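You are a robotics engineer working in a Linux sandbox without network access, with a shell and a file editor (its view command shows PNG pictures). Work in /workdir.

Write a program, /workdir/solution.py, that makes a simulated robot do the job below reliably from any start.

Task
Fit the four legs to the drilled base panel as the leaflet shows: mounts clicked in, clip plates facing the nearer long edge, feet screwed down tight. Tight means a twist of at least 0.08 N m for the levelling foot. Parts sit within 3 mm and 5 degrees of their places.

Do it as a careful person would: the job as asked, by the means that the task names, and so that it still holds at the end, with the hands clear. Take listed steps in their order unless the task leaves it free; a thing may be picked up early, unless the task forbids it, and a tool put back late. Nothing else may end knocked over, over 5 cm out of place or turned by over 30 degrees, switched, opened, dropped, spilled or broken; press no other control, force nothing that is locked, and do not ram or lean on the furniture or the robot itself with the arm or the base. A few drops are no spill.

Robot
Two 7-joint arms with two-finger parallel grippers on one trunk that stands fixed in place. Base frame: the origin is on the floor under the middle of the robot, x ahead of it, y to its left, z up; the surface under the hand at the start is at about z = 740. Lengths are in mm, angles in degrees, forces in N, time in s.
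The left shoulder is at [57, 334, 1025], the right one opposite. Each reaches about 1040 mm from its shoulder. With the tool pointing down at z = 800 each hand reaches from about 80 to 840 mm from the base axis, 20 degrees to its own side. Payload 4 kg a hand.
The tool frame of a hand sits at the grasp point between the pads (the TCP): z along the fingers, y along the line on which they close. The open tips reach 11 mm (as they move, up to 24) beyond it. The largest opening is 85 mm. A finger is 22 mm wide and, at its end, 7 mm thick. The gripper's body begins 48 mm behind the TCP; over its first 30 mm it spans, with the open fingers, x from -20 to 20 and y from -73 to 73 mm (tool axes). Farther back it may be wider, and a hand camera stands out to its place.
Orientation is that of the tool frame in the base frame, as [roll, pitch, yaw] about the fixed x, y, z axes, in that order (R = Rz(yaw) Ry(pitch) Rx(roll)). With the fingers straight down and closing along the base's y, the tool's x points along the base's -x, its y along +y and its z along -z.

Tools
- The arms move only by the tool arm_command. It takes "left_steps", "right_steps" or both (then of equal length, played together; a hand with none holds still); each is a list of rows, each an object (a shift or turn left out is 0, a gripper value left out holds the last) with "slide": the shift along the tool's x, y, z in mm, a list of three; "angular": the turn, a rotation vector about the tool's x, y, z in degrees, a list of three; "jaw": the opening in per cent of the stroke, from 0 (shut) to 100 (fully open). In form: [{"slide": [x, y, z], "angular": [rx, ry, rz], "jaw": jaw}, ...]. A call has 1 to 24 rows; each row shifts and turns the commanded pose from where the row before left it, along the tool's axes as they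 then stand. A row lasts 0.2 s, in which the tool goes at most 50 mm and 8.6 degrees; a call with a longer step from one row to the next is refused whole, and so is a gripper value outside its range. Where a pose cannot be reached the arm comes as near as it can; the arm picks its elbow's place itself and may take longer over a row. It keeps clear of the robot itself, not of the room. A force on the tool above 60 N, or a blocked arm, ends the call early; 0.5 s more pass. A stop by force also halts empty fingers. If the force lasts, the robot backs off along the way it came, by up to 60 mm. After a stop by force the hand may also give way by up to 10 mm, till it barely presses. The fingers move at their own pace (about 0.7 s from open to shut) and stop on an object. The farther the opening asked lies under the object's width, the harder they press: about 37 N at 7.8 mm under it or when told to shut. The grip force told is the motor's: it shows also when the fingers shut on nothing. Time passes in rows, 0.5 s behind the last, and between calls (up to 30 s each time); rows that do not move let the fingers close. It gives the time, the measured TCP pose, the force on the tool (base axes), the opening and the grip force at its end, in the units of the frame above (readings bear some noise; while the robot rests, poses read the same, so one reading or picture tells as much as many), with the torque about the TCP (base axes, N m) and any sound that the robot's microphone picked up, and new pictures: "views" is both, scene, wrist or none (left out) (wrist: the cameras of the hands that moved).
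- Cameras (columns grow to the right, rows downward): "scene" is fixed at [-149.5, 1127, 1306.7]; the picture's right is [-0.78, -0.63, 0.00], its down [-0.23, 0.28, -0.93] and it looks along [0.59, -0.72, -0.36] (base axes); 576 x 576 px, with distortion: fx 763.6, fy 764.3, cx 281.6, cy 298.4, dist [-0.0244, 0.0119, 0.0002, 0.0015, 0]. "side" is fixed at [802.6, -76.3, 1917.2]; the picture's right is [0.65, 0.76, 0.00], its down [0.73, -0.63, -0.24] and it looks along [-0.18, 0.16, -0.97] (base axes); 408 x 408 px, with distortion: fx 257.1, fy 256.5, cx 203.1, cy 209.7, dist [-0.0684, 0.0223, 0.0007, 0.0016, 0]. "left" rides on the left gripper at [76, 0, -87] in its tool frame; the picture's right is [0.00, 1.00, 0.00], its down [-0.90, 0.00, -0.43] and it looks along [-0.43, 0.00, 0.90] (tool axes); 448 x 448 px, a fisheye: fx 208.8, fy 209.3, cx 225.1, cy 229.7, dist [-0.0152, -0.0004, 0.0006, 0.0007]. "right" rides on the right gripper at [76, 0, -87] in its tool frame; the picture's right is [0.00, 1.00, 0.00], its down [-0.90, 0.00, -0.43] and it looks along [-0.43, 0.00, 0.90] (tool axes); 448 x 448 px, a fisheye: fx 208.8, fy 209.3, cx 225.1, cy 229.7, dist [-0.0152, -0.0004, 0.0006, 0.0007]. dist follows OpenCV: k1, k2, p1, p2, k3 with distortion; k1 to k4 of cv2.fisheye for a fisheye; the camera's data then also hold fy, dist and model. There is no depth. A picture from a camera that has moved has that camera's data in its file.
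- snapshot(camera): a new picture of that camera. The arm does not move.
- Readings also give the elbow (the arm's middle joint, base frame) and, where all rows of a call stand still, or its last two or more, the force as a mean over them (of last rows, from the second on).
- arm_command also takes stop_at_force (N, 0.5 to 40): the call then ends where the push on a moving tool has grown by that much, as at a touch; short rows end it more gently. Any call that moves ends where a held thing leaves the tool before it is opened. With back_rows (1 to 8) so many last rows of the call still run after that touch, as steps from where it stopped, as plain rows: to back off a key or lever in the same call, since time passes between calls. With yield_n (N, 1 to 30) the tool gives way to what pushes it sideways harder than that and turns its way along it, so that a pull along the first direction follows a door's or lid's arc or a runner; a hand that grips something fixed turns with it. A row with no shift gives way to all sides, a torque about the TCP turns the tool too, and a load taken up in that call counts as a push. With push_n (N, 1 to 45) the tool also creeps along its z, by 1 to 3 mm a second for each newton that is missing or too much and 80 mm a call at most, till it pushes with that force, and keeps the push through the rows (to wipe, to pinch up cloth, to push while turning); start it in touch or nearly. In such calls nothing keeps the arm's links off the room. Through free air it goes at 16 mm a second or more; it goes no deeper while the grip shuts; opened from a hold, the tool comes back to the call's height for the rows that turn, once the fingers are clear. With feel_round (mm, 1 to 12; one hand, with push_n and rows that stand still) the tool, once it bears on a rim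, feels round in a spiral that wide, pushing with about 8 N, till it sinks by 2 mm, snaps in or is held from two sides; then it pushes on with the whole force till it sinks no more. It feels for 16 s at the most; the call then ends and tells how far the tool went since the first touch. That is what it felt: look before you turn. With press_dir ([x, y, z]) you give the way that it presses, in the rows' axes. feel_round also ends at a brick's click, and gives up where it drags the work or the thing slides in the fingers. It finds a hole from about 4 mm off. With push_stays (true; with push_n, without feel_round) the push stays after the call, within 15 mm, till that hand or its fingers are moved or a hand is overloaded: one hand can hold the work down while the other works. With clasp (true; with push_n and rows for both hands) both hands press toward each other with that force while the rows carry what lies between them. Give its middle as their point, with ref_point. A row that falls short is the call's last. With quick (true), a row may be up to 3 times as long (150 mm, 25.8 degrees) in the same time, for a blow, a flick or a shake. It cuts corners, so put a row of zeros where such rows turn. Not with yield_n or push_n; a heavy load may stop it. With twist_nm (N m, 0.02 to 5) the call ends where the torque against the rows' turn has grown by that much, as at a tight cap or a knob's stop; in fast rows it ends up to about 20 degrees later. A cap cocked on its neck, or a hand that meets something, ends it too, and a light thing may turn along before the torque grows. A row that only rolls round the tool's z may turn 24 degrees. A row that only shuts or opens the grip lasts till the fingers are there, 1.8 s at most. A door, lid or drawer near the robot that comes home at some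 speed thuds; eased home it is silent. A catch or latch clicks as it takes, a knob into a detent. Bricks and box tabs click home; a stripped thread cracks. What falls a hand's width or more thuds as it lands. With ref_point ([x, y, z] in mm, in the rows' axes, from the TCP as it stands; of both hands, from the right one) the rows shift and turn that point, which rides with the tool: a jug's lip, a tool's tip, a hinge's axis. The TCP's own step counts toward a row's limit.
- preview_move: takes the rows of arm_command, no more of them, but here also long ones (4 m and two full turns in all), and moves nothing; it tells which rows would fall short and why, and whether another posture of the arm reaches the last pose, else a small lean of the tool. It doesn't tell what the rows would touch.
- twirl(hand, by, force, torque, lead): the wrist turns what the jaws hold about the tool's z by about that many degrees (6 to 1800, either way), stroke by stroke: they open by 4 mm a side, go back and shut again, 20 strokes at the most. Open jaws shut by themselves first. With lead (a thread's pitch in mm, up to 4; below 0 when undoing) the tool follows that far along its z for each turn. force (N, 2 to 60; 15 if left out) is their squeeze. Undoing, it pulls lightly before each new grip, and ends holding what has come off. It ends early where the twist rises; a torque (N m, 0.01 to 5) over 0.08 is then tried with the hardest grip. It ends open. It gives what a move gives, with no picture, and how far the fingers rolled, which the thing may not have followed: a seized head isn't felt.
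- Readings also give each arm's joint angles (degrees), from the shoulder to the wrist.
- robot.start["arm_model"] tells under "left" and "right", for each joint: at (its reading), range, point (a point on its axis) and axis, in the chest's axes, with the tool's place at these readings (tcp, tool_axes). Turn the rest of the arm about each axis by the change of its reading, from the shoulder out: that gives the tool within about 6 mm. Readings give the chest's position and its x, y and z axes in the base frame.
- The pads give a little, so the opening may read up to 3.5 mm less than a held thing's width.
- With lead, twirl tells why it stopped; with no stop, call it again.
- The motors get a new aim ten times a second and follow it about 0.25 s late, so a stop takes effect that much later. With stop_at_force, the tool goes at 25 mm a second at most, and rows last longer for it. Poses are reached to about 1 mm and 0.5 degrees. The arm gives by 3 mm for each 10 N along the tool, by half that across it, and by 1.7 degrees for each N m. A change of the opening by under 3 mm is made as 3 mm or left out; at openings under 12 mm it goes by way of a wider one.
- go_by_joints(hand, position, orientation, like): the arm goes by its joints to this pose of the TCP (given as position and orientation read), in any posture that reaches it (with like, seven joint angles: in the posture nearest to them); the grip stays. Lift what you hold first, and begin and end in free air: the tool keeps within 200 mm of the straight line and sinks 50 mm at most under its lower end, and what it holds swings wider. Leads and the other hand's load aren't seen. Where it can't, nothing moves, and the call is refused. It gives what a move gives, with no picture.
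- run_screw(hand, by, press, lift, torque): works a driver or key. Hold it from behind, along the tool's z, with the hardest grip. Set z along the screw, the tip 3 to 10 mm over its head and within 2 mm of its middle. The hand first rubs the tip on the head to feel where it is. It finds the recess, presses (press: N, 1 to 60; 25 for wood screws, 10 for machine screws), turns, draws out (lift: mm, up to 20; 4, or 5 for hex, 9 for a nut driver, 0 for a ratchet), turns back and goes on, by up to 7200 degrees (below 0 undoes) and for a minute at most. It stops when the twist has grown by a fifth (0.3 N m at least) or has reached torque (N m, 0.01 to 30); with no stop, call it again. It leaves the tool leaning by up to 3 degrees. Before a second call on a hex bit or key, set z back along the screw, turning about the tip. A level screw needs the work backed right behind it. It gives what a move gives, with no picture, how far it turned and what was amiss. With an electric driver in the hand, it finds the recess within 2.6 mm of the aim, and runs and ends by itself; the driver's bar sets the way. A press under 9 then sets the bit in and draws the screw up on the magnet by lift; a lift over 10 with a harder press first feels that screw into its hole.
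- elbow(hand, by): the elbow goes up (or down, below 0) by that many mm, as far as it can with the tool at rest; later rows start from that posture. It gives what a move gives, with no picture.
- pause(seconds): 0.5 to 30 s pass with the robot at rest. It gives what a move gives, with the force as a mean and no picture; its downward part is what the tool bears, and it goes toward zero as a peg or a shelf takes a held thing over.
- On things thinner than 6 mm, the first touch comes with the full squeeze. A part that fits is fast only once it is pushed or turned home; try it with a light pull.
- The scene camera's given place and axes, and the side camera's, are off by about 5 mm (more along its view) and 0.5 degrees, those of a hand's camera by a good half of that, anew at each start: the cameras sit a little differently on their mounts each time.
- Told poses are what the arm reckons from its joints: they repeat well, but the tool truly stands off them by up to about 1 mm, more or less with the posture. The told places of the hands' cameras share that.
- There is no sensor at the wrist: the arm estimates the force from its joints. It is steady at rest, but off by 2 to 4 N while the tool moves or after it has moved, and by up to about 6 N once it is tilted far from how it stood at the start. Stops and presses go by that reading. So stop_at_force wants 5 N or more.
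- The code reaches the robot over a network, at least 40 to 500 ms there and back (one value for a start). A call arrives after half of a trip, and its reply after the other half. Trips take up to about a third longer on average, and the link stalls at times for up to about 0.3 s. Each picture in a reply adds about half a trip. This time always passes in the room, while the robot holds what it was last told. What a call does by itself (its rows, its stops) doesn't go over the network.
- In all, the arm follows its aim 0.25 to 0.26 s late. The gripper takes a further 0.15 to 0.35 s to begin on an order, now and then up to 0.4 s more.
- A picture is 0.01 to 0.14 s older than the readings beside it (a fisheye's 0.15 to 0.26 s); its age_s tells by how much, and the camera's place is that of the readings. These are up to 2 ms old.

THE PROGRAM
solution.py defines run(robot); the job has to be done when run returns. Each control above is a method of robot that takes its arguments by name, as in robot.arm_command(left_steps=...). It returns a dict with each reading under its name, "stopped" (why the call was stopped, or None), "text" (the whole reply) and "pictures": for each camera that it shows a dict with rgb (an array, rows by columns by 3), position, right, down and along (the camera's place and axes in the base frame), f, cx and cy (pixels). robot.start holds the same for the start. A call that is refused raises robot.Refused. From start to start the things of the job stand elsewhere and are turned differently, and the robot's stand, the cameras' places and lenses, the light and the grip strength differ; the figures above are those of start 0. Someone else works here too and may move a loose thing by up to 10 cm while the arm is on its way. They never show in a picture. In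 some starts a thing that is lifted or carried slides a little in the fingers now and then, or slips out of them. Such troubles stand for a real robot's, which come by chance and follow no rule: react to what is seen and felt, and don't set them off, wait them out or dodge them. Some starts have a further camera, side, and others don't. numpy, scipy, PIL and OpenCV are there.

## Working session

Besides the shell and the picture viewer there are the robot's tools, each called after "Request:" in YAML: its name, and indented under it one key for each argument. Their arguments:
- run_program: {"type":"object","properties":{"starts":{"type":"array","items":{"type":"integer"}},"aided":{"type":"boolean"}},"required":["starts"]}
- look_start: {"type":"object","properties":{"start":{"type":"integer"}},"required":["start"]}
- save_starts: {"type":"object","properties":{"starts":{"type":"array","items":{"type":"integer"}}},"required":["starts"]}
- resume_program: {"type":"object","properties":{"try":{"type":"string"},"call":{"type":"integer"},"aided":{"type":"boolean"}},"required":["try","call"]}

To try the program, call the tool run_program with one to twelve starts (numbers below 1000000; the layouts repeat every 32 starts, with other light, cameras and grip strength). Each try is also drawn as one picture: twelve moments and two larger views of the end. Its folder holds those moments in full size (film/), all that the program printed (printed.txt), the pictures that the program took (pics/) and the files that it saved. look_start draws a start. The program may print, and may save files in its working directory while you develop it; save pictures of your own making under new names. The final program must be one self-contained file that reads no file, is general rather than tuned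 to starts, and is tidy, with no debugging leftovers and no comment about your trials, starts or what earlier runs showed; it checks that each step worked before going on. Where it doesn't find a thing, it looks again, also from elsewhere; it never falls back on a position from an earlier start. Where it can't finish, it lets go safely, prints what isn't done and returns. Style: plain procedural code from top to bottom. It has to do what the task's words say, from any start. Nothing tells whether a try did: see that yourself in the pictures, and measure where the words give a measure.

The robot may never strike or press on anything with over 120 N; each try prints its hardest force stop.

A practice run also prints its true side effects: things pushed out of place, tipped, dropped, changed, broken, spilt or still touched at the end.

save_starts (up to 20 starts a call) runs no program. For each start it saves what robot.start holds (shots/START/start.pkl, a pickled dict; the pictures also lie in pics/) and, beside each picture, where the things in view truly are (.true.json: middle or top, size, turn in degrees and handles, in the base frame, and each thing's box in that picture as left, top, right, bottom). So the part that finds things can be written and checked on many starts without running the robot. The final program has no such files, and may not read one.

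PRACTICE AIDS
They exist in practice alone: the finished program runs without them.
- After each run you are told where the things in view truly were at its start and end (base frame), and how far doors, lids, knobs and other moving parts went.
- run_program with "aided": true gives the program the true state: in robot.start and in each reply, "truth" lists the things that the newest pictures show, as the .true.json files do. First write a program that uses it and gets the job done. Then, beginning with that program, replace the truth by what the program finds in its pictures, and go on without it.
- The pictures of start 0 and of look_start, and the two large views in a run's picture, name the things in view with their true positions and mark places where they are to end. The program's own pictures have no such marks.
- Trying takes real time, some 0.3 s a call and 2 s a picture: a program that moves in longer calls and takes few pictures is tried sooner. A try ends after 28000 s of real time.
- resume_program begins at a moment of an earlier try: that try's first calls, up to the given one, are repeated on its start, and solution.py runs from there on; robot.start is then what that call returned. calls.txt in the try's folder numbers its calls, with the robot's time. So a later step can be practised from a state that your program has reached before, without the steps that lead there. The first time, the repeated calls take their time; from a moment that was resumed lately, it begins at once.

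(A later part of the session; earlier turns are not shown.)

```bash
cd /workdir; cat vis.py
```

```text
from functools import lru_cache
from itertools import product

import cv2
import numpy as np
from scipy.linalg import block_diag
from scipy.optimize import least_squares
from scipy.spatial.transform import Rotation

# ---------------------------------------------------------------- geometry

def turn(vector):
    """Rotation matrix of a rotation vector given in degrees."""
    return Rotation.from_rotvec(np.asarray(vector, float), degrees=True).as_matrix()


def frame(position=(0, 0, 0), rotation=np.eye(3)):
    T = np.eye(4)
    T[:3, :3], T[:3, 3] = rotation, position
    return T


def upright(x, y, z, yaw=0.0):
    return frame((x, y, z), turn((0, 0, yaw)))


def apply(T, points):
    return np.asarray(points, float) @ T[:3, :3].T + T[:3, 3]


def unit(v):
    return v / (np.linalg.norm(v, axis=-1, keepdims=True) + 1e-12)


def heading(T):
    return np.degrees(np.arctan2(T[1, 0] - T[0, 1], T[0, 0] + T[1, 1]))


def lean(T):
    return np.degrees(np.arccos(np.clip(T[2, 2], -1, 1)))


def wrap(angle, period=360.0):
    return (angle + period / 2) % period - period / 2


def disc(radius, x=0.0, y=0.0, corners=32):
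    a = np.arange(corners) * 2 * np.pi / corners
    return np.c_[x + radius * np.cos(a), y + radius * np.sin(a)]


def oblong(x0, x1, y0, y1):
    return np.array([[x0, y0], [x1, y0], [x1, y1], [x0, y1]], float)


def prism(outline, z0, z1):
    """A convex solid: its corners, its faces (normals, offsets), and for each edge its ends and the two faces it joins."""
    k = len(outline)
    i = np.arange(k)
    j = (i + 1) % k
    corners = np.r_[np.c_[outline, np.full(k, z0)], np.c_[outline, np.full(k, z1)]]
    side = unit(np.cross(corners[j] - corners[i], [0, 0, 1]))
    normals = np.r_[side, [[0, 0, -1], [0, 0, 1]]]
    edges = np.r_[np.c_[i, j, i, np.full(k, k)], np.c_[i + k, j + k, i, np.full(k, k + 1)], np.c_[j, j + k, i, j]]
    ends = corners[edges[:, :2]]
    wire = np.concatenate([np.linspace(a, b, int(np.linalg.norm(b - a) / 6) + 2) for a, b in ends])
    return {"corners": corners, "normals": normals, "offsets": np.r_[(side * corners[:k]).sum(1), -z0, z1],
            "ends": ends, "faces": normals[edges[:, 2:]], "wire": np.unique(wire.round(3), axis=0)}


def clearance(solids, T, cloud):
    """How near the solids placed at T come to the points, up to 30 mm."""
    points = apply(np.linalg.inv(T), cloud)
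    points = points[(np.abs(points[:, :2]).max(1) < 140) & (points[:, 2] < 130) & (points[:, 2] > -400)]
    return min((points @ s["normals"].T - s["offsets"]).max(1).min(initial=30) for s in solids)


def ring(inner, outer, start, end, z0, z1, pieces=16):
    a = np.radians(np.linspace(start, end, pieces + 1))
    d = np.c_[np.cos(a), np.sin(a)]
    return [prism(np.array([inner * d[i], outer * d[i], outer * d[i + 1], inner * d[i + 1]]), z0, z1)
            for i in range(pieces)]


# Each part upright on its own base: its solids, and the mark on its top (outline, height, +1 if darker inside).
PARTS = {
    "mount": {"solids": [prism(oblong(-34.4, 34.4, -25.3, 25.3), 9, 12.7), prism(disc(21.3), 12.7, 34)]
              + [prism(disc(3.0, x, y, 8), 0, 9) for x in (-27, 27) for y in (-17, 17)],
              "mark": (oblong(-12, 12, -12, 12), 34, 1), "height": 34, "period": 180,
              "rests": [((0, 0, 0), 180), ((180, 0, 0), 180), ((58, 0, 0), 360), ((0, 63, 0), 360),
                        ((101, 0, 0), 360), ((0, 122, 0), 360)]},
    "tube": {"solids": [prism(oblong(-11.4, 11.4, -11.4, 11.4), 0, 20), prism(disc(16.7), 20, 85)],
             "mark": (disc(10.75), 84, 1), "height": 85, "period": 90,
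             "rests": [((0, 0, 0), 90), ((180, 0, 0), 90), ((90, 0, 0), 180), ((-90, 0, 0), 180)]},
    "foot": {"solids": [prism(disc(26.6), 16, 29.5), prism(disc(9, corners=16), 0, 16)],
             "mark": (disc(20.1), 30, -1), "height": 30, "period": 15,
             "rests": [((0, 0, 0), 15), ((180, 0, 0), 15), ((42, 0, 0), 360), ((90, 0, 0), 360)]},
    "clip": {"solids": ring(17.5, 21.3, -140, 140, 0, 16)
             + [prism(oblong(20, 28.3, -6.5, 6.5), 0, 16), prism(oblong(28.3, 30.9, -22.7, 22.7), 0, 16)],
             "mark": None, "height": 16, "period": 360,
             "rests": [((0, 0, 0), 360), ((0, 90, 0), 180), ((0, -90, 0), 180), ((90, 0, 0), 360)]},
}

# ---------------------------------------------------------------- cameras

def told_pose(picture):
    u, _, v = np.linalg.svd(np.array([picture["right"], picture["down"], picture["along"]], float).T)
    return frame(picture["position"], u @ v)


def camera(shot, mounting=np.zeros(6)):
    """A hand camera's picture with its pose: the tool's, then the lens's on the tool, then how it truly sits there."""
    T = shot["tool"] @ shot["lens"] @ frame(mounting[:3], turn(mounting[3:]))
    return dict(shot, T=T, eye=T[:3, 3])


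def project(cam, points):
    q = (np.asarray(points, float) - cam["eye"]) @ cam["T"][:3, :3]
    r = np.hypot(q[..., 0], q[..., 1]) + 1e-9
    t = np.arctan2(r, q[..., 2])
    k = cam["dist"]
    s = t * (1 + t ** 2 * (k[0] + t ** 2 * (k[1] + t ** 2 * (k[2] + t ** 2 * k[3])))) / r
    return np.stack([cam["cx"] + cam["f"] * q[..., 0] * s, cam["cy"] + cam["fy"] * q[..., 1] * s], -1)


def sample(cam, image, points):
    uv = project(cam, points).astype(np.float32)
    return cv2.remap(image, uv[..., 0], uv[..., 1], cv2.INTER_CUBIC)


def gathered(solids, key):
    return np.concatenate([s[key] for s in solids])


def blocked(solids, T, eye, points, upto=np.inf):
    """Which sight lines from the eye through these points (at 1) meet one of the solids placed at T."""
    normals, firsts = gathered(solids, "normals") @ T[:3, :3].T, np.cumsum([0] + [len(s["offsets"]) for s in solids[:-1]])
    rate = normals @ (points - eye).T
    t = (gathered(solids, "offsets") - normals @ (eye - T[:3, 3]))[:, None] / np.where(np.abs(rate) < 1e-9, 1e-9, rate)
    spans = zip(np.split(np.where(rate < 0, t, 0), firsts[1:]), np.split(np.where(rate < 0, upto, t), firsts[1:]))
    return np.any([enters.max(0) < leaves.min(0) for enters, leaves in spans], 0)


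def along_edges(a, b, inside, eye, spacing=1.5):
    """Points spread along the edges a-b, each with the direction across its edge and away from inside,
    and with how squarely the edge is seen."""
    lengths = np.linalg.norm(b - a, axis=1)
    counts = np.maximum(1, np.round(lengths / spacing)).astype(int)
    k = np.repeat(np.arange(len(a)), counts)
    share = (np.arange(len(k)) - (np.cumsum(counts) - counts)[k] + 0.5) / counts[k]
    points = a[k] + share[:, None] * (b - a)[k]
    across = np.cross((b - a)[k], unit(points - eye))
    side = np.sign(np.sum((points - np.broadcast_to(inside, a.shape)[k]) * across, 1))
    return points, unit(across) * side[:, None], np.linalg.norm(across, axis=1) / lengths[k]


def outline_of(solids, T, eye):
    ends, faces = apply(T, gathered(solids, "ends")), gathered(solids, "faces") @ T[:3, :3].T
    front = np.sum(faces * (eye - ends), 2) > 0
    keep = front[:, 0] != front[:, 1]
    points, across, seen = along_edges(ends[keep, 0], ends[keep, 1], (ends.mean(1) - faces.sum(1))[keep], eye)
    keep = ~blocked(solids, T, eye, points + 0.2 * across) & ~blocked(solids, T, eye, points + 2.0 * across)
    return points[keep], across[keep], seen[keep]


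def creases_of(solids, T, eye):
    """The edges in sight between a face that is lit from above and one in the shade."""
    ends, faces = apply(T, gathered(solids, "ends")), gathered(solids, "faces") @ T[:3, :3].T
    lit, shaded = (faces[np.arange(len(ends)), pick(faces[..., 2], 1)] for pick in (np.argmax, np.argmin))
    sight = unit(eye - ends.mean(1))
    keep = (lit[:, 2] - shaded[:, 2] > 0.6) & (np.sum(lit * sight, 1) > 0.3) & (np.sum(shaded * sight, 1) > 0.12)
    points, across, seen = along_edges(ends[keep, 0], ends[keep, 1], (ends.mean(1) + lit - shaded)[keep], eye)
    keep = ~blocked(solids, T, eye, points + 0.5 * across, 1)
    return points[keep], across[keep], seen[keep]


def contour(kind, T, eye):
    """Points on a part's outline (sign 0) and on the edges within it (+1 if darker inside, -1 if lighter)."""
    part = PARTS[kind]
    groups = [(outline_of(part["solids"], T, eye), 0)]
    if not part["mark"]:
        groups.append((creases_of(part["solids"], T, eye), -1))
    elif unit(eye - apply(T, (0, 0, part["height"]))) @ T[:3, 2] > 0.3:
        outline, z, sign = part["mark"]
        c = apply(T, np.c_[outline, np.full(len(outline), z)])
        groups.append((along_edges(c, np.roll(c, -1, 0), c.mean(0), eye), sign))
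    return [np.concatenate(v) for v in zip(*[(*edges, np.full(len(edges[0]), sign)) for edges, sign in groups])]


def tones(cam, white):
    """Brightness and warmth (red less blue) of a picture, scaled so that the panel's white is 200."""
    image = cv2.GaussianBlur(cam["rgb"].astype(np.float32) * (200 / np.asarray(white, np.float32)), (0, 0), 0.6)
    return np.dstack([image.mean(2), image[..., 0] - image[..., 2]])


def finger_tip(gap):
    """How far the finger tips reach beyond the TCP at this opening."""
    return np.sqrt(57.15 ** 2 - (gap / 2 - 5) ** 2) - 32.1


@lru_cache(maxsize=None)
def hand_solids(gap):
    """The gripper in its tool frame, about 3 mm enlarged."""
    tip, g = finger_tip(gap), gap / 2
    solids = [prism(oblong(-22, 22, -45, 45), -90, -49), prism(disc(40, corners=12), -90, -76)]
    for a, b, x, z0, z1 in ((g - 3, g + 10, 14, tip - 22, tip + 3), (g - 3, g + 16, 15, tip - 40, tip - 22),
                            (g - 5, g + 34, 21, tip - 56, tip - 38), (g / 2 - 3, max(g + 34, 66), 21, -78, tip - 56)):
        solids += [prism(oblong(-x, x, a, b), z0, z1), prism(oblong(-x, x, -b, -a), z0, z1)]
    return solids


def find_edges(kind, T, cam, reach, others, outline):
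    """How far the edges in the picture lie from those of the part at T."""
    points, across, seen, sign = contour(kind, T, cam["eye"])
    keep = np.linalg.norm(project(cam, points) - (cam["cx"], cam["cy"]), axis=1) < 208
    keep &= (sign != 0) | outline
    for solids, place in [(hand_solids(cam["gap"]), cam["tool"])] + others:
        keep &= ~blocked(solids, place, cam["eye"], points + across)
    points, across, seen, sign = points[keep], across[keep], seen[keep], sign[keep]
    if not len(points):
        return points, across, seen, seen, seen, seen
    scale = max(1.0, np.linalg.norm(T[:3, 3] - cam["eye"]) / 190)
    steps = np.arange(-reach - 0.75, reach + 0.76, 0.25)
    profile = sample(cam, cam["tones"], points[:, None] + scale * steps[None, :, None] * across[:, None])
    rise, steps = profile[:, 4:] - profile[:, :-4], steps[2:-2]
    on_grey = profile[:, -1:, 1] < 0.15 * profile[:, -1:, 0]
    lighter = on_grey * np.abs(rise[..., 0]) if kind == "clip" else rise[..., 0]
    score = np.where(sign[:, None] == 0, 1.5 * rise[..., 1] + lighter, 1.5 * sign[:, None] * rise[..., 0])
    k, i = np.arange(len(points)), np.clip(score.argmax(1), 1, len(steps) - 2)
    a, b, c = score[k, i - 1], score[k, i], score[k, i + 1]
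    found = (b >= a) & (b >= c) & (b > 6)
    offset = np.where(found, steps[i] + 0.125 * (a - c) / np.minimum(a - 2 * b + c, -1e-6), 0)
    return points, across, scale * offset, seen / scale ** 2, found * np.minimum(b / 16, 1), np.full(len(points), scale)


def fit_part(kind, T, cams, spread, others=(), outline=True, axes=np.eye(3)):
    """Moves the part at T onto its edges in the pictures; spread: how far it may be off (mm, degrees) along the axes.
    Gives the pose and the share of its edges that were found where they should be."""
    start, centre = T, (0, 0, PARTS[kind]["height"] / 2)
    basis = block_diag(axes, axes, 1) / np.r_[spread, 0.2]
    stiffness = basis @ basis.T
    swell = 0.0
    for reach in (5, 4, 3, 2, 1.5, 1.5, 1.5):
        points, across, offset, seen, found, scale = (np.concatenate(v) for v in zip(
            *[find_edges(kind, T, cam, reach, list(others), outline) for cam in cams]))
        if found.sum() < 12:
            return start, 0.0
        middle = apply(T, centre)
        gone = np.r_[middle - apply(start, centre), Rotation.from_matrix(T[:3, :3] @ start[:3, :3].T).as_rotvec(degrees=True), 0]
        J = np.c_[across, np.radians(np.cross(points - middle, across)), np.ones(len(points))]
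        x = np.r_[np.zeros(6), swell]
        for _ in range(6):
            miss = (offset - J @ x) / scale
            w = 2.0 * seen * found / (1 + (miss / (reach / 4)) ** 2)
            x = np.linalg.solve(J.T @ (J * w[:, None]) + stiffness, J.T @ (w * offset) - stiffness @ gone)
        swell = x[6]
        T = frame(middle + x[:3], turn(x[3:6])) @ frame(-middle) @ T
    return T, float(np.sum(seen * found * (np.abs(miss) < 0.8)) / seen.sum())


def find_plate(cam, seat):
    """By how many degrees a seated clip's plate is turned from its place, and how clearly its inner edge shows."""
    yaw, out, y = np.meshgrid(np.radians(np.arange(-40, 40.1, 0.5)), np.arange(26.3, 30.4, 0.25), np.r_[-20:-8, 9:21], indexing="ij")

    def light(x):
        points = np.stack([x * np.cos(yaw) - y * np.sin(yaw), x * np.sin(yaw) + y * np.cos(yaw), np.full(y.shape, 16)], -1)
        return sample(cam, cam["tones"], apply(seat, points.reshape(-1, y.shape[2], 3)))[..., 0].reshape(y.shape)
    step = np.log((light(out + 1) + 10) / (light(out - 1) + 10))
    contrast = step.mean(2) - 0.5 * step.std(2)
    best = np.unravel_index(contrast.argmax(), contrast.shape)
    return np.degrees(yaw[best][0]), contrast[best]

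# ---------------------------------------------------------------- the panel

TABLE, PANEL_TOP = 740.0, 756.0
TABLE_FRONT, TABLE_SIDE = 200, 600  # from the panel's middle to the table's edges
PEGS = np.array([[x, y, 0] for x in (-17, 17) for y in (-27, 27)], float)


def find_spots(cam, centre, half, z, step=0.5):
    """Round dark spots of a drill hole's size on white, on the level z: their places and the white around them."""
    x, y = np.meshgrid(np.arange(-half[0], half[0], step) + centre[0], np.arange(-half[1], half[1], step) + centre[1])
    rgb = sample(cam, cam["rgb"], np.dstack([x, y, np.full(x.shape, z)])).astype(np.float32)
    grey = rgb.mean(2)
    size = int(16 / step) | 1
    around = cv2.morphologyEx(cv2.GaussianBlur(grey, (0, 0), 0.8 / step), cv2.MORPH_CLOSE, np.ones((size, size), np.uint8))
    dark = 1 - grey / np.maximum(around, 1)
    count, _, stats, _ = cv2.connectedComponentsWithStats((dark > 0.2).astype(np.uint8))
    spots, whites, m = [], [], int(2.5 / step)
    for left, top, w, h, area in stats[1:count]:
        if not (18 < area * step ** 2 < 110 and area > 0.6 * w * h and max(w, h) < 1.7 * min(w, h)) or min(left, top) < m:
            continue
        box = np.s_[top - m:top + h + m, left - m:left + w + m]
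        rim = np.concatenate([rgb[box][0], rgb[box][-1], rgb[box][:, 0], rgb[box][:, -1]])
        white = np.median(rim, 0)
        if white.min() < 80 or white[2] < 0.68 * white[0] or rim.mean(1).min() < 0.75 * white.mean():
            continue
        weight = np.clip((dark[box] - 0.1) / 0.25, 0, 1)
        spots.append([np.sum(weight * x[box]) / weight.sum(), np.sum(weight * y[box]) / weight.sum(), z])
        whites.append(white)
    return np.array(spots).reshape(-1, 3), np.array(whites).reshape(-1, 3)


def leg_places(panel):
    """The four legs' frames on the panel (x, y, z, yaw)."""
    return [upright(*panel) @ frame((x, y, 0)) for x in (-88, 88) for y in (-155, 155)]


def panel_holes(panel):
    return np.concatenate([apply(place, PEGS) for place in leg_places(panel)])


def calibrate(shots, panel):
    """How the camera sits on its mount and where the panel lies, from pictures of the holes."""
    seen, whites = [], []
    for shot in shots:
        cam = camera(shot)
        spots, white = find_spots(cam, panel[:2], (133, 210), panel[2])
        if len(spots):
            distance = np.linalg.norm(spots[:, None] - panel_holes(panel), axis=2)
            good = (distance.min(1) < 14) & (np.linalg.norm(spots - cam["eye"], axis=1) < 320)
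            seen.append((shot, distance.argmin(1)[good], project(cam, spots[good])))
            whites.append(white[good])
    if sum(len(uv) for _, _, uv in seen) < 16:
        return np.zeros(6), panel, None, np.inf

    def misses(x):
        holes = panel_holes(x[6:])
        return np.concatenate([(project(camera(s, x[:6]), holes[i]) - uv).ravel() for s, i, uv in seen]
                              + [0.25 * np.r_[x[:6], x[8] - PANEL_TOP] / (3, 3, 4, 0.3, 0.3, 0.3, 0.7)])
    fit = least_squares(misses, np.r_[np.zeros(6), panel], loss="soft_l1", f_scale=0.4)
    return fit.x[:6], fit.x[6:], np.median(np.concatenate(whites), 0), np.sqrt(np.mean(fit.fun ** 2))


def guess_panel(cams):
    """The panel's pose from the pattern of its sixteen holes, and how many of them were seen."""
    spots = np.concatenate([find_spots(cam, (620, 0), (260, 420), PANEL_TOP, 1.0)[0] for cam in cams])
    best = (0, None)
    for a in spots:
        for b in spots:
            d = b - a
            if d[1] > 30 and abs(np.linalg.norm(d) - 54) < 4:
                panel = np.array([0, 0, PANEL_TOP, np.degrees(np.arctan2(-d[0], d[1]))])
                holes = panel_holes(panel)
                for hole in holes[::2]:
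                    miss = np.linalg.norm(holes[:, None] + a - hole - spots, axis=2).min(1)
                    score = np.sum(1 / (1 + (miss / 10) ** 4))
                    if score > best[0]:
                        best = (score, panel + np.r_[a - hole, 0])
    return best


# ---------------------------------------------------------------- finding the parts

BOARD = prism(oblong(-140, 140, -209, 209), -16, 0)
CLEATS = [prism(oblong(a * x - dx, a * x + dx, b * y - dy, b * y + dy), -16, -2)
          for x, y, dx, dy in ((149, 171, 9, 32), (102, 219, 32, 9)) for a in (-1, 1) for b in (-1, 1)]
GLIDE = prism(disc(20.1, corners=12), 29.5, 30)
ON_TABLE, FREE = (10, 10, 0.3, 0.1, 0.1, 20), (10, 10, 10, 20, 20, 20)
SURE = {"mount": 0.78, "tube": 0.75, "foot": 0.8, "clip": 0.6}


@lru_cache(maxsize=None)
def wire(kind):
    return gathered(PARTS[kind]["solids"], "wire")


def middle_of(kind, T):
    return apply(T, (0, 0, PARTS[kind]["height"] / 2))


def upended(kind, T):
    return T @ frame((0, 0, PARTS[kind]["height"]), turn((180, 0, 0)))


def ground(panel, points):
    """The height of what lies under these points: the panel or the table."""
    local = np.abs(apply(np.linalg.inv(upright(*panel)), points))
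    return np.where((local[..., 0] < 140) & (local[..., 1] < 209), panel[2], panel[2] - 16)


def resting(kind, rotation, place):
    """The pose of a part, turned like this, that touches a level surface with its middle over place."""
    T = frame(rotation=rotation)
    return frame(np.asarray(place) - np.r_[middle_of(kind, T)[:2], apply(T, wire(kind))[:, 2].min()]) @ T


def silhouette(cam, solids, T):
    mask = np.zeros(cam["rgb"].shape[:2], np.uint8)
    pixels = np.int32(16 * project(cam, apply(T, gathered(solids, "wire"))))
    for points in np.split(pixels, np.cumsum([len(s["wire"]) for s in solids[:-1]], dtype=int)):
        cv2.fillConvexPoly(mask, cv2.convexHull(points), 1, shift=4)
    return mask > 0


def likeness(cam, bench, known):
    """For each pixel, +1 if it looks like a part, -1 if like the table or the panel, 0 if it tells nothing new."""
    light, warmth = cam["tones"][..., 0], cam["tones"][..., 1]
    rows, columns = np.indices(light.shape)
    hidden = (np.hypot(columns - cam["cx"], rows - cam["cy"]) > 212) | silhouette(cam, hand_solids(cam["gap"]), cam["tool"])
    for thing in known:
        hidden |= covered(cam, thing["kind"], thing["T"])
    on_table = cv2.fillPoly(np.zeros(light.shape, np.uint8), [np.int32(project(cam, bench["outline"]))], 1) > 0
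    on_panel = silhouette(cam, [BOARD], upright(*bench["panel"]))
    white, tint = 200, 0
    if on_panel.sum() > 2000:
        white = np.percentile(light[on_panel], 80)
        tint = np.median(warmth[on_panel & (light > 0.9 * white)])
    dim = np.interp(light / white, (0.4, 0.55, 0.7, 0.85), (1, -0.2, -0.2, -1))
    thin = (0.82 - light / (cv2.morphologyEx(light, cv2.MORPH_CLOSE, np.ones((13, 13))) + 1)) / 0.08
    cool = np.minimum((tint - 1 - cv2.GaussianBlur(warmth, (0, 0), 1)) / 3, (0.85 - light / white) / 0.05)
    dark = np.where(on_panel, np.max([dim, thin, cool], 0), np.maximum(190 - light, 0) / 25)
    wood = np.median(np.r_[warmth[on_table & ~hidden & (warmth > 0.3 * light + 3)], 60])
    image = np.clip(np.minimum(dark, (0.42 - warmth / wood) / 0.13), -1, 1)
    return np.float32(np.where(hidden | (~on_table & (image > 0)), 0, image))


def covered(cam, kind, T):
    return cv2.dilate(np.uint8(silhouette(cam, PARTS[kind]["solids"], T)), np.ones((5, 5), np.uint8)) > 0


def best_cover(kind, T, views):
    """Slides the part at T to where it covers most that looks like a part: the score, its share and the pose."""
    steps = np.arange(-24, 25, 3.0)
    shifts = np.array([[x, y, 0] for x in steps for y in steps])
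    score, size, middle = np.zeros(len(shifts)), 1, middle_of(kind, T)
    for cam, image in views:
        pixels = cv2.findNonZero(np.uint8(silhouette(cam, PARTS[kind]["solids"], T)))
        if pixels is None:
            continue
        stride = len(pixels) // 200 + 1
        pixels = pixels[::stride, 0]
        moved = np.round(project(cam, middle + shifts) - project(cam, middle)).astype(int)
        values = image.take((moved @ (1, image.shape[1]))[:, None] + pixels @ (1, image.shape[1]), mode="clip")
        if kind == "foot" and T[:3, 2] @ (cam["eye"] - middle) > 0:
            pale = silhouette(cam, [GLIDE], T)[pixels[:, 1], pixels[:, 0]]
            values[:, pale] = np.maximum(values[:, pale], 0)
        score, size = score + stride * values.sum(1), size + stride * np.count_nonzero(values, 1)
    best = score.argmax()
    return score[best], score[best] / size[best], frame(shifts[best]) @ T


def ranked(kind, poses, views, weight=1.0):
    """The poses of a part, each slid to its best place, best first and without the poor ones."""
    options = []
    for T in poses:
        score, share, T = best_cover(kind, T, views)
        options.append({"kind": kind, "T": T, "score": score * weight, "share": share})
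    best = max(o["score"] for o in options)
    return sorted((o for o in options if o["share"] > 0.3 and o["score"] > 0.6 * best), key=lambda o: -o["score"])


def fitted(option, views, others, spreads):
    """The option moved onto its edges in the pictures; it is worthless if it then lies within another thing."""
    T, quality = option["T"], 0.0
    for spread in spreads:
        T, quality = fit_part(option["kind"], T, [cam for cam, _ in views], spread, others)
    if option["kind"] == "clip" and lean(T) > 90:
        T = upended("clip", T)
    apart = all(clearance(solids, place, apply(T, wire(option["kind"]))) > -3 for solids, place in others)
    return dict(option, T=T, quality=quality * apart)


def is_sure(thing):
    return thing["quality"] > SURE[thing["kind"]]


def identify(seed, views, others, panel, kinds, askew):
    """The part of these kinds that best explains the pictures near a place, or None; askew: it may lean on something."""
    options = []
    for kind in kinds:
        for rest, period in PARTS[kind]["rests"]:
            poses = [resting(kind, turn((0, 0, yaw)) @ turn(rest), seed) for yaw in np.arange(0, period, 15)]
            options += ranked(kind, poses, views, 0.9 if any(rest) else 1)[:1]
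    options.sort(key=lambda o: -o["score"])
    fits = [fitted(o, views, others, [ON_TABLE]) for o in options[:4] if o["score"] > 0.6 * options[0]["score"]]
    if "clip" in kinds and not any(map(is_sure, fits)):
        poses = [resting("clip", turn((0, 0, yaw)), seed) for yaw in range(0, 360, 40)]
        fits += [fitted(o, views, others, [ON_TABLE]) for o in ranked("clip", poses, views)]
    if askew and not any(map(is_sure, fits)):
        tips = [turn((0, 0, way)) @ (angle, 0, 0) for angle in (14, 28) for way in range(0, 360, 60)] + [(0, 0, 0)]
        for o in options[:4]:
            place = middle_of(o["kind"], o["T"])[:2]
            poses = [resting(o["kind"], turn(tip) @ o["T"][:3, :3], (*place, panel[2] - low)) for tip in tips for low in (2, 16)]
            for leaning in ranked(o["kind"], poses, views)[:3]:
                fit = fitted(leaning, views, others, [FREE, FREE])
                fits.append(dict(fit, quality=fit["quality"] - 0.08))
    return max((f for f in fits if f["quality"] > 0.48), key=lambda f: f["score"] * f["quality"] ** 2, default=None)


def find_parts(cams, bench, known, area, kinds, askew=False):
    """The parts that the pictures show over the area of the grid, other than the known ones,
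    and the places where something unexplained lies."""
    images = [likeness(cam, bench, known) for cam in cams]
    grid = bench["grid"]
    level = grid + (0, 0, 12)
    weights = [np.maximum(unit(cam["eye"] - level)[..., 2], 0) / np.sum((cam["eye"] - level) ** 2, -1) for cam in cams]
    pixels = [np.clip(project(cam, level).round().astype(int), 0, len(cam["rgb"]) - 1) for cam in cams]
    found, doubts, area = [], [], area & bench["open"]
    while True:
        values = np.array([image[at[..., 1], at[..., 0]] for image, at in zip(images, pixels)])
        seen = np.array(weights) * (values != 0)
        heat = cv2.GaussianBlur(np.maximum((seen * values).sum(0) / (seen.sum(0) + 2e-6), 0), (0, 0), 2.5) * area
        i, j = np.unravel_index(heat.argmax(), heat.shape)
        if heat[i, j] < 0.22:
            return found, doubts
        nearby = seen[:, max(i - 5, 0):i + 6, max(j - 5, 0):j + 6].mean((1, 2))
        views = [(cams[k], images[k]) for k in np.argsort(-nearby)[:4] if nearby[k] > 0.1 * nearby.max()]
        others = [(PARTS[t["kind"]]["solids"], t["T"]) for t in known + found if np.linalg.norm(t["T"][:3, 3] - grid[i, j]) < 150]
        thing = identify(grid[i, j], views, others, bench["panel"], kinds, askew)
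        log('seed', grid[i, j], heat[i, j], thing)
        area &= np.linalg.norm(grid - grid[i, j], axis=2) > 25
        if thing:
            found.append(thing)
            for cam, image in zip(cams, images):
                image[covered(cam, thing["kind"], thing["T"])] = 0
        elif all(np.linalg.norm(grid[i, j] - place) > 60 for place in doubts):
            doubts.append(grid[i, j])


def map_bench(cams, panel):
    """A grid over the table, where on it loose parts can lie, and points on what stands behind that."""
    x, y = np.meshgrid(np.arange(-TABLE_FRONT, 420, 4.0), np.arange(-TABLE_SIDE, TABLE_SIDE + 1, 4.0), indexing="ij")
    grid = apply(upright(*panel), np.dstack([x, y, np.full(x.shape, -16)]))
    tones_seen = np.array([sample(cam, cam["tones"], grid) for cam in cams])
    grid[..., 2] = ground(panel, grid)
    bare = (np.sum(tones_seen[..., 1] > 0.3 * (tones_seen[..., 0] + 10), 0) >= 2) | (x < 140)
    taken = cv2.morphologyEx(cv2.morphologyEx(cv2.medianBlur(np.uint8(~bare), 9), cv2.MORPH_OPEN, np.ones((17, 17))), cv2.MORPH_CLOSE, np.ones((21, 21)))
    height = np.minimum(7.0 * np.cumsum(taken, axis=0, dtype=int), 280) * taken
    fixtures = [grid[(height > z) & (cv2.erode(height, np.ones((3, 3))) <= z)] + (0, 0, z) for z in range(0, 280, 14)]
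    free = cv2.erode(1 - taken, np.ones((3, 3)), borderValue=0)
    outline = max(cv2.findContours(free, cv2.RETR_EXTERNAL, cv2.CHAIN_APPROX_NONE)[0], key=len)[:, 0]
    return {"panel": panel, "grid": grid, "open": cv2.erode(free, np.ones((5, 5))) > 0,
            "outline": grid[outline[:, 1], outline[:, 0]], "fixtures": np.concatenate(fixtures)}
```

```bash
cd /workdir; cat mot.py; cat dev.py; cat build.sh; cat tr.sh; cat rep.py
```

```text
# ---------------------------------------------------------------- moving an arm

SIDE = {"left": 1, "right": -1}
DOWN = np.diag([-1.0, 1.0, -1.0])
UPPER_ARM, FOREARM, WRIST = 421.0, 315.0, 309.5
SPAN, BEND = 730.0, 106.0  # the most that is asked from shoulder to wrist, and of the wrist's bend
PARKING = (-190, 440, 250, 120)
HAND_BACK = [prism(disc(48, corners=12), -370, -76), prism(oblong(30, 105, -28, 28), -130, -66)]

state = {"hand": "right", "surveys": 0, "changes": [], "avoided": [], "tried": []}
optics = {}
bench = {}
things = []
held = {}


class Trouble(Exception):
    """A step did not work out; it can be tried again."""


def note(reply):
    state.update(reply)
    if "snap" in reply.get("text", ""):
        state["clicked"] = True
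    return reply


def other(hand):
    return "left" if hand == "right" else "right"


def tool_pose(hand):
    return frame(state[hand + "_position"], Rotation.from_euler("xyz", state[hand + "_orientation"], degrees=True).as_matrix())


def gap_of(hand):
    return round(state[hand + "_finger_gap"])


def pointing(position, yaw, tilt=(0, 0, 0)):
    """A tool pose: fingers down and camera toward the robot, then turned by yaw, then tilted."""
    return frame(position, turn(tilt) @ turn((0, 0, yaw)) @ DOWN)


def raised(T, height):
    return frame((0, 0, height)) @ T


def shoulder(hand):
    return np.asarray(state["chest position"]) + np.array([60, 330 * SIDE[hand], 0]) @ np.asarray(state["chest axes"])


def bearing(hand, position):
    x, y, _ = position - shoulder(hand)
    return np.degrees(np.arctan2(y, x))


def waypoint(hand, T, roll=172):
    """A tool pose as position, yaw and tilt, with the yaw counted so that the wrist's roll is nearest to this one."""
    axis = np.cross((0, 0, -1), T[:3, 2])
    tilt = unit(axis) * np.degrees(np.arctan2(np.linalg.norm(axis), -T[2, 2]))
    near = bearing(hand, apply(T, (0, 0, -WRIST))) + SIDE[hand] * roll
    return np.r_[T[:3, 3], near + wrap(heading(turn(-tilt) @ T[:3, :3] @ DOWN) - near), tilt]


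def here(hand):
    return waypoint(hand, tool_pose(hand), 172 - state[hand + "_joint angles"][6])


def bend_of(hand, T):
    """About how far the wrist is bent at this tool pose."""
    reach = apply(T, (0, 0, -WRIST)) - shoulder(hand)
    span = np.linalg.norm(reach)
    elbow = np.arccos(min((FOREARM ** 2 + span ** 2 - UPPER_ARM ** 2) / (2 * FOREARM * span), 1))
    return np.degrees(np.arccos(reach @ T[:3, 2] / span) - 0.7 * elbow)


def within_reach(hand, T):
    """The pose, leaning outward about the TCP by as much as the arm's length and the wrist's bend ask."""
    wrist, root = -T[:3, 2], shoulder(hand) - T[:3, 3]
    far = np.linalg.norm(root)
    widest = np.arccos(np.clip((WRIST ** 2 + far ** 2 - SPAN ** 2) / (2 * WRIST * far), -1, 1))
    excess = max(np.degrees(np.arccos(wrist @ root / far) - widest), 0)
    for more in np.arange(0, 40, 0.5):
        leaning = frame(T[:3, 3], turn((excess + more) * unit(np.cross(wrist, root))) @ T[:3, :3])
        if bend_of(hand, leaning) < BEND:
            break
    return leaning


def strain(hand, T, beyond=0):
    """How awkward a tool pose is for the arm; infinite if it is out of reach by more than beyond."""
    wrist = apply(T, (0, 0, -WRIST))
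    span = np.linalg.norm(wrist - shoulder(hand))
    if not 290 < span < SPAN + beyond or T[2, 2] > -0.48:
        return np.inf
    point, bend = waypoint(hand, T), bend_of(hand, T)
    roll, tilt = abs(SIDE[hand] * (point[3] - bearing(hand, wrist)) - 172), np.linalg.norm(point[4:])
    if roll > 168 - tilt / 3 or bend > BEND + beyond:
        return np.inf
    return (max(span - 660, 0) / 35) ** 2 + (max(35 - bend, 0) / 10) ** 2 + 2 * (roll / 168) ** 4 + tilt / 20 + (tilt / 40) ** 4


def between(corners, step):
    """Waypoints along the corners, a row apart."""
    points = [corners[0]]
    for a, b in zip(corners, corners[1:]):
        length = max(np.linalg.norm(b[:3] - a[:3]) / step, (abs(b[3] - a[3]) + np.linalg.norm(b[4:] - a[4:])) / 8)
        points += list(np.linspace(a, b, int(length + 0.99) + 1)[1:])
    return np.array(points)


def pose_at(hand, point):
    return within_reach(hand, pointing(point[:3], point[3], point[4:]))


def rows_along(T, poses):
    rows = []
    for goal in poses:
        while T is not goal:
            change = np.linalg.inv(T) @ goal
            slide, angular = change[:3, 3], Rotation.from_matrix(change[:3, :3]).as_rotvec(degrees=True)
            parts = np.ceil(max(np.linalg.norm(slide) / 49, np.linalg.norm(angular) / 8.5, 1))
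            rows.append({"slide": (slide / parts).tolist(), "angular": (angular / parts).tolist()})
            T = goal if parts == 1 else T @ frame(slide / parts, turn(angular / parts))
    return rows


def play(robot, hand, rows, **options):
    """Runs the rows; gives the reason if they were stopped. Raises Trouble if what was held is gone."""
    state["hand"] = hand
    for i in range(0, len(rows), 24):
        reply = note(robot.arm_command(**{hand + "_steps": rows[i:i + 24]}, **options))
        log('play', hand, reply, options)
        if held and ("left the tool" in (reply["stopped"] or "") or gap_of(hand) < max(held["width"] - 8, 2)):
            held.clear()
            raise Trouble("the part slipped out of the fingers")
        if reply["stopped"]:
            return reply["stopped"]
    return None


def follow(robot, hand, points, **options):
    return play(robot, hand, rows_along(tool_pose(hand), [pose_at(hand, p) for p in points]) + [{}], **options)


def move(robot, hand, goal, step=25, **options):
    """Goes straight to a pose nearby."""
    start, end = here(hand), waypoint(hand, goal)
    end[3] = start[3] + wrap(end[3] - start[3])
    return follow(robot, hand, between([start, end], step)[1:], **options)


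def set_jaws(robot, hand, gap):
    play(robot, hand, [{"jaw": min(gap / 0.85, 100)}])


def press(robot, hand, force, rows, **options):
    """Pushes straight down with this force while the rows run."""
    down = -tool_pose(hand)[2, :3]
    return play(robot, hand, rows, push_n=force, press_dir=down.tolist(), **options)

# ---------------------------------------------------------------- keeping clear

def obstacles(but=()):
    """Points on all that stands on the table, but for these things."""
    clouds = [apply(t["T"], wire(t["kind"])) for t in things if not any(t is b for b in but)]
    clouds += [apply(upright(*bench["panel"]), solid["wire"]) for solid in [BOARD] + CLEATS]
    return np.concatenate(clouds + [bench["fixtures"]])


def load_solid(kind, hold):
    """A box round the part held, in the tool frame."""
    points = apply(hold, wire(kind))
    low, high = points.min(0), points.max(0)
    return prism(oblong(low[0], high[0], low[1], high[1]), low[2], high[2])


def headroom(solids, T, cloud, margin):
    """How far the solids placed at T have to rise to clear the ground and the points by this margin."""
    corners = apply(T, gathered(solids, "corners"))
    rise = np.max(ground(bench["panel"], corners) + margin - corners[:, 2])
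    near = np.all((cloud[:, :2] > corners[:, :2].min(0) - margin) & (cloud[:, :2] < corners[:, :2].max(0) + margin), axis=1)
    points = apply(np.linalg.inv(T), cloud[near])
    for s in solids:
        rate = -s["normals"] @ T[2, :3]
        rate = np.where(np.abs(rate) < 1e-9, 1e-9, rate)
        t = (s["offsets"] + margin - points @ s["normals"].T) / rate
        enters, leaves = t[:, rate < 0].max(1), t[:, rate > 0].min(1)
        rise = leaves[enters < leaves].max(initial=rise)
    return rise


def skim(hand, corners, solids, cloud, floor, step):
    """Waypoints over the corners, no lower than floor and just high enough to clear what lies under them."""
    points = between([np.r_[c[:2], floor, c[3:]] for c in corners], step)
    for _ in range(2):
        points[:, 2] += [max(headroom(solids, pose_at(hand, p), cloud, 11), 0) for p in points]
    apart = np.abs(np.arange(len(points))[:, None] - np.arange(len(points)))
    points[:, 2] = np.max(points[:, 2] - step * np.maximum(apart - 1, 0), axis=1)
    return points


def exposure(points):
    """How much harm a part could take that fell on this way: from high up, or near the table's edges."""
    local = apply(np.linalg.inv(upright(*bench["panel"])), points[:, :3])
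    inside = np.minimum(local[:, 0] + TABLE_FRONT, TABLE_SIDE - np.abs(local[:, 1]))
    return np.sum(local[:, 2] + 150 * np.exp(-inside / 70))


def travel(robot, hand, goal, load=None):
    """Takes the hand to a pose: up, across and down. What lies beside the leaflet is left and approached from the
    front. An empty hand passes over all the parts; a load is carried slowly and low, round what stands tall."""
    start, end, cloud = here(hand), waypoint(hand, goal), obstacles()
    solids = hand_solids(gap_of(hand)) + HAND_BACK + ([load] if load else [])
    front = bench["panel"][0] + 100
    a, b = (np.r_[min(point[0], front), point[1:]] for point in (start, end))
    if np.linalg.norm(end[:2] - start[:2]) < 30:
        a, b = start, end
    if load:
        aside = np.r_[unit(np.array([b[1] - a[1], a[0] - b[0]])), np.zeros(5)]
        middles = [(a + b) / 2 + offset * aside for offset in (0, -40, 40, -80, 80, -120, 120)]
        step, floor = 24, min(start[2], end[2])
        points = min((skim(hand, [start, a, m, b, end], solids, cloud, floor, step)
                      for m in middles[:1] + [m for m in middles[1:] if m[0] < front]), key=exposure)
    else:
        step = 45
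        points = skim(hand, [start, a, b, end], solids, cloud, max(start[2], end[2], TABLE + 145), step)
    log('travel', hand, points, load)
    stopped = follow(robot, hand, np.r_[between([start, points[0]], step)[1:], points, between([points[-1], end], step)])
    log('arrived', hand, goal)
    if stopped:
        raise Trouble("the %s arm was stopped on its way (%s)" % (hand, stopped))


def check_arrival(hand, goal):
    miss = np.linalg.inv(tool_pose(hand)) @ within_reach(hand, goal)
    if np.linalg.norm(miss[:3, 3]) > 8 or Rotation.from_matrix(miss[:3, :3]).magnitude() > 0.1:
        raise Trouble("the %s arm did not get to its place" % hand)


def station(hand, x, y, height, roll, tilt=0):
    """A pose over the table, from the panel's middle toward the hand's own side, leaning outward by tilt."""
    position = np.r_[bench["panel"][:2] + (x, SIDE[hand] * y), TABLE + height]
    way = bearing(hand, position)
    return pointing(position, way + SIDE[hand] * roll, turn((0, 0, way)) @ (0, -tilt, 0))


def park(robot, hand):
    goal = station(hand, *PARKING)
    if np.linalg.norm(tool_pose(hand)[:3, 3] - goal[:3, 3]) > 20:
        travel(robot, hand, goal)


def unwind(robot, hand):
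    """Brings an arm that is wound far round, or whose wrist has flipped, into the posture with room to all sides."""
    joints, goal = state[hand + "_joint angles"], station(hand, *PARKING)
    if max(abs(joints[0]), abs(joints[2]), abs(joints[4]) + 30) < 120 and joints[5] > 0:
        return
    park(robot, hand)
    try:
        note(robot.go_by_joints(hand=hand, position=goal[:3, 3].tolist(), like=[0, 25, 0, 95, 0, 65, 50],
                                orientation=Rotation.from_matrix(goal[:3, :3]).as_euler("xyz", degrees=True).tolist()))
    except robot.Refused as refusal:
        print(refusal)
    log('unwound', joints, state[hand + "_joint angles"], state[hand + "_position"], state["stopped"])


def take_over(robot, hand):
    """Gets the other hand out of the way and makes this one ready."""
    park(robot, other(hand))
    unwind(robot, hand)
    if gap_of(hand) < 80:
        set_jaws(robot, hand, 85)

# ---------------------------------------------------------------- looking

def snap(robot, hand):
    picture = robot.snapshot(camera=hand)["pictures"][hand]
    lens = state.setdefault(hand + " lens", np.linalg.inv(tool_pose(hand)) @ told_pose(picture))
    return dict(picture, tool=tool_pose(hand), lens=lens, gap=gap_of(hand))


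def develop(hand, shot):
    cam = camera(shot, optics[hand]["mounting"])
    return dict(cam, tones=tones(cam, optics[hand]["white"]))


def look(robot, hand):
    return develop(hand, snap(robot, hand))


def shots_from(robot, hand, stations):
    shots = []
    for place in stations:
        travel(robot, hand, station(hand, *place))
        shots.append(snap(robot, hand))
        log('shot', hand, 'station', shots[-1], place)
    return shots


def neighbours(position, but=()):
    """The things near a place, as solids whose outlines are not to be mixed up with those sought."""
    return [(PARTS[t["kind"]]["solids"], t["T"]) for t in things
            if np.linalg.norm(t["T"][:2, 3] - position[:2]) < 220 and not any(t is b for b in but)]


NEAR_VIEWS = [(-40, 250, 245, 10), (-20, 460, 245, 10)]
HOLE_VIEWS = [(-70, 140, 120, 10), (-70, 140, 120, 100), (-70, 140, 120, 190), (0, 120, 120, 280), (90, 120, 130, 190, 25)]
PANEL_VIEWS = [(0, 60, 200, 60), (-40, 130, 200, 170)]
FAR_VIEWS = [(140, 280, 210, 180, 30), (130, 450, 210, 180, 30)]


def find_panel(robot):
    """The panel's rough pose, from what the hands see where they are or from further places."""
    bench.update(panel=np.array([600, 0, PANEL_TOP, 0]), fixtures=np.zeros((0, 3)))
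    cams = [camera(snap(robot, hand)) for hand in SIDE]
    for hand, roll in (("left", 20), ("right", 20), ("left", 110), ("right", 110), (None, None)):
        score, panel = guess_panel(cams)
        if score > 12:
            return panel
        if hand:
            take_over(robot, hand)
            cams += [camera(shot) for shot in shots_from(robot, hand, [(-60, 170 - roll, 260, roll)])]
    raise Trouble("the drilled panel was not found")


def lacking(known):
    return [kind for kind in PARTS if sum(t["kind"] == kind for t in known) < 4]


def recognise(cams, area):
    """Adds the parts that the pictures show in the area to the things; gives the places still unexplained."""
    found, doubts = find_parts(cams, bench, things, area, lacking(things))
    things.extend(filter(is_sure, found))
    if lacking(things):
        found, doubts = find_parts(cams, bench, things, area, lacking(things), True)
        for thing in sorted(found, key=lambda t: -t["quality"]):
            things.extend([thing] if thing["kind"] in lacking(things) else [])
    log('things', things)
    return doubts


def within(radius, places):
    return np.any([np.linalg.norm(bench["grid"][..., :2] - p[:2], axis=2) < radius for p in places], 0)


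def look_closer(robot, doubts):
    """While a part is missing, looks at the unexplained places from nearby and from three sides."""
    for place in doubts[:3]:
        if lacking(things):
            x, y = place[:2] - bench["panel"][:2]
            hand = "left" if y > 0 else "right"
            take_over(robot, hand)
            views = [(np.clip(x, -130, 130) - 20, abs(y), 160, roll, 20 * (x > 130)) for roll in (50, 170, 290)]
            recognise([develop(hand, shot) for shot in shots_from(robot, hand, views)], within(70, [place]))


def explore(robot):
    """Finds the panel, calibrates each hand's camera on its holes, and maps the table and the parts."""
    cams = []
    bench["panel"] = find_panel(robot)
    for hand in SIDE:
        take_over(robot, hand)
        shots = shots_from(robot, hand, NEAR_VIEWS + HOLE_VIEWS + FAR_VIEWS)
        mounting, panel, white, miss = calibrate(shots[len(NEAR_VIEWS):-len(FAR_VIEWS)], bench["panel"])
        log('calibrated', hand, mounting, panel, white, miss)
        if miss > 1:
            raise Trouble("the holes in the panel were not seen well enough")
        optics[hand] = {"mounting": mounting, "panel": panel, "white": white}
        cams += [develop(hand, shot) for shot in shots]
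    bench.update(map_bench(cams, np.mean([optics[hand]["panel"] for hand in SIDE], 0)))
    things.clear()
    look_closer(robot, recognise(cams, bench["open"]))


def survey(robot, hand):
    """Looks over the hand's side of the table anew, each time from somewhat different places."""
    take_over(robot, hand)
    state["surveys"] += 1
    shift = 30 * np.array([np.cos(2.4 * state["surveys"]), np.sin(2.4 * state["surveys"])]) - (10, 0)
    places = [(x + shift[0], y + shift[1], *rest) for x, y, *rest in FAR_VIEWS[::-1] + PANEL_VIEWS + NEAR_VIEWS]
    cams = [develop(hand, shot) for shot in shots_from(robot, hand, places)]
    middle = bench["panel"][1]
    things[:] = [t for t in things if t.get("leg") or SIDE[hand] * (middle_of(t["kind"], t["T"])[1] - middle) < -90]
    look_closer(robot, recognise(cams, SIDE[hand] * (bench["grid"][..., 1] - middle) > -110))


def has_changed(cam, around):
    """Whether the picture shows a part newly come near these places. A place that was looked into before is not told again."""
    changes = find_parts([cam], bench, things, within(130, around), lacking([t for t in things if t.get("leg")]))[0]
    changes = [t for t in changes if t["quality"] > SURE[t["kind"]] - 0.1]
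    places = [t["T"][:3, 3] for t in changes if all(np.linalg.norm(t["T"][:3, 3] - p) > 30 for p in state["changes"])]
    log('changes', changes, places)
    state["changes"] += places
    return bool(places)

# ---- dev
import pickle, time, traceback, os
np.set_printoptions(precision=2, suppress=True, linewidth=200)
LOG=[]; OUT=[]; CAP=2300
def show(T): return f"{T[:3,3].round(1).tolist()} y{heading(T):.1f} t{np.degrees(T[:2,2]).round(1).tolist()}"
def say(*a):
    line=f"{state.get('time',0):6.1f} "+' '.join(str(x) for x in a)
    with open('trace.txt','a') as f: f.write(line+'\n')
def log(what,*a):
    if what=='start':
        robot=a[0]; snap0=robot.snapshot
        def snapshot(**k):
            r=snap0(**k); state['truth']=r.get('truth'); return r
        try: robot.snapshot=snapshot
        except Exception as e: say('no hook',e)
        state['wall']=time.time()
    elif what=='play':
        h,r,o=a
        if state['time']>CAP: raise RuntimeError('time cap')
        extra=[l for l in r['text'].split('\n') if not l.startswith(('left_','right_','time','chest','left j','right j','truth'))]
        extra=[l for l in extra if not l.startswith('stops so far')]
        if o or r['stopped'] or extra:
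            o={k:v for k,v in o.items() if k!='press_dir'} if isinstance(o,dict) else o
            say('   ',h[0],o,state[h+'_position'],state[h+'_orientation'],'F',state[h+'_wrist_force'],'gap',state[h+'_finger_gap'],'q4',state[h+'_joint angles'][3],'q7',state[h+'_joint angles'][6],[e[:110] for e in extra])
    elif what=='shot':
        h,tag,cam,info=a
        LOG.append(dict({k:v for k,v in cam.items() if k not in('tones','T','eye')},hand=h,tag=tag,info=info,time=state['time'],truth=state.get('truth'),things=[dict(kind=t['kind'],T=t['T'],leg=bool(t.get('leg'))) for t in things]))
        if tag=='pick': say(f'#{len(LOG)-1} pick',info[0],show(info[1]),'->',show(info[2]),round(info[3],2))
        elif tag!='station': say(f'#{len(LOG)-1}',tag)
    elif what=='seed':
        t=a[2]
        if t is None or things: say('  seed',a[0],round(float(a[1]),2),t and (t['kind'],show(t['T']),round(t['quality'],2),round(t['share'],2)))
    elif what=='things': say('things',len(a[0]),[(t['kind'][0],int(t['T'][0,3]),int(t['T'][1,3]))+((round(lean(t['T'])),) if lean(t['T'])>5 else ()) for t in a[0] if not t.get('leg')])
    elif what=='plan':
        p=a[1]; say('plan',a[0],round(p['cost'],1),*((p['hand'],p['thing']['kind'],show(p['thing']['T']),'w',p['width'],'pitch',round(180-lean(p['grip'])),'open',p['opening'],'pick',waypoint(p['hand'],p['thing']['T']@p['grip']).round(),'goal',waypoint(p['hand'],p['goal']@p['grip']).round(),'lean',round(lean(p['goal']))) if 'grip' in p else ()))
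    elif what=='hold':
        F=frame(rotation=DOWN); say('hold',a[0],show(F@a[1]),'->',show(F@a[2]),round(a[3],2))
    elif what=='arrived':
        state.setdefault('Q',[]).append(state[a[0]+'_joint angles'])
        try: check_arrival(*a)
        except Trouble: say('SHORT',a[0],waypoint(*a).round(),here(a[0]).round(),state[a[0]+'_joint angles'])
    elif what=='twist': say('  twist',round(state[a[0]+'_ft_torque'][2]-a[1],2),state[a[0]+'_orientation'],state[a[0]+'_wrist_force'])
    elif what=='height': say('  at',show(np.linalg.inv(a[1])@a[0]))
    elif what=='seen': say('seen',a[0],show(a[1]),round(a[2],2))
    elif what=='foot':
        if a[0]=='foot': say('plate after foot',*find_plate(a[1],seat_of(a[2],'clip')))
    elif what=='changes':
        if a[0]: say('changes',[(t['kind'],show(t['T']),round(t.get('quality',0),2),any(t is x for x in things)) for t in a[0]],len(a[1]))
    elif what=='travel':
        if a[2]: say('carry',len(a[1]),'rows z',(a[1][::max(1,len(a[1])//6),2]-TABLE).round().astype(int).tolist())
    elif what=='end':
        pickle.dump(dict(log=LOG,optics=optics,bench=bench),open('log.pkl','wb')); say('end wall',round(time.time()-state['wall']),'joints',np.min(state.get('Q',[[0]]),0).round(),np.max(state.get('Q',[[0]]),0).round())
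    else: say(what,*a)
_print=print
def print(*a,**k):
    if "wall" in state: say("PRINT",*a)
    _print(*a,**k)
_run=run
def run(robot):
    try: _run(robot)
    except Exception:
        print(traceback.format_exc()[-900:]); log('end')
#!/bin/bash
cd /workdir; cat vis.py mot.py job.py dev.py $1 > solution.py; cp solution.py sol.py; python -c "import sol"
#!/bin/bash
# tr.sh run from to
awk -v a=${2:-0} -v b=${3:-99999} '$1+0>=a && $1+0<=b' runs/$1/trace.txt | grep -v "  seed \[" | uniq | sed -e "s/'//g" -e 's/stop_at_force/saf/' -e 's/ \[\]$//' -e 's/, /,/g' -e 's/  */ /g' | cut -c1-${W:-200}
class F:
    def __init__(s,n): s.n=n; s.t=open(n).read()
    def __call__(s,a,b):
        assert s.t.count(a)==1,(s.t.count(a),a)
        s.t=s.t.replace(a,b); open(s.n,'w').write(s.t)
    def cut(s,a,z,b):
        i=s.t.index(a); k=s.t.index(z,i); s.t=s.t[:i]+b+s.t[k:]; open(s.n,'w').write(s.t)
```

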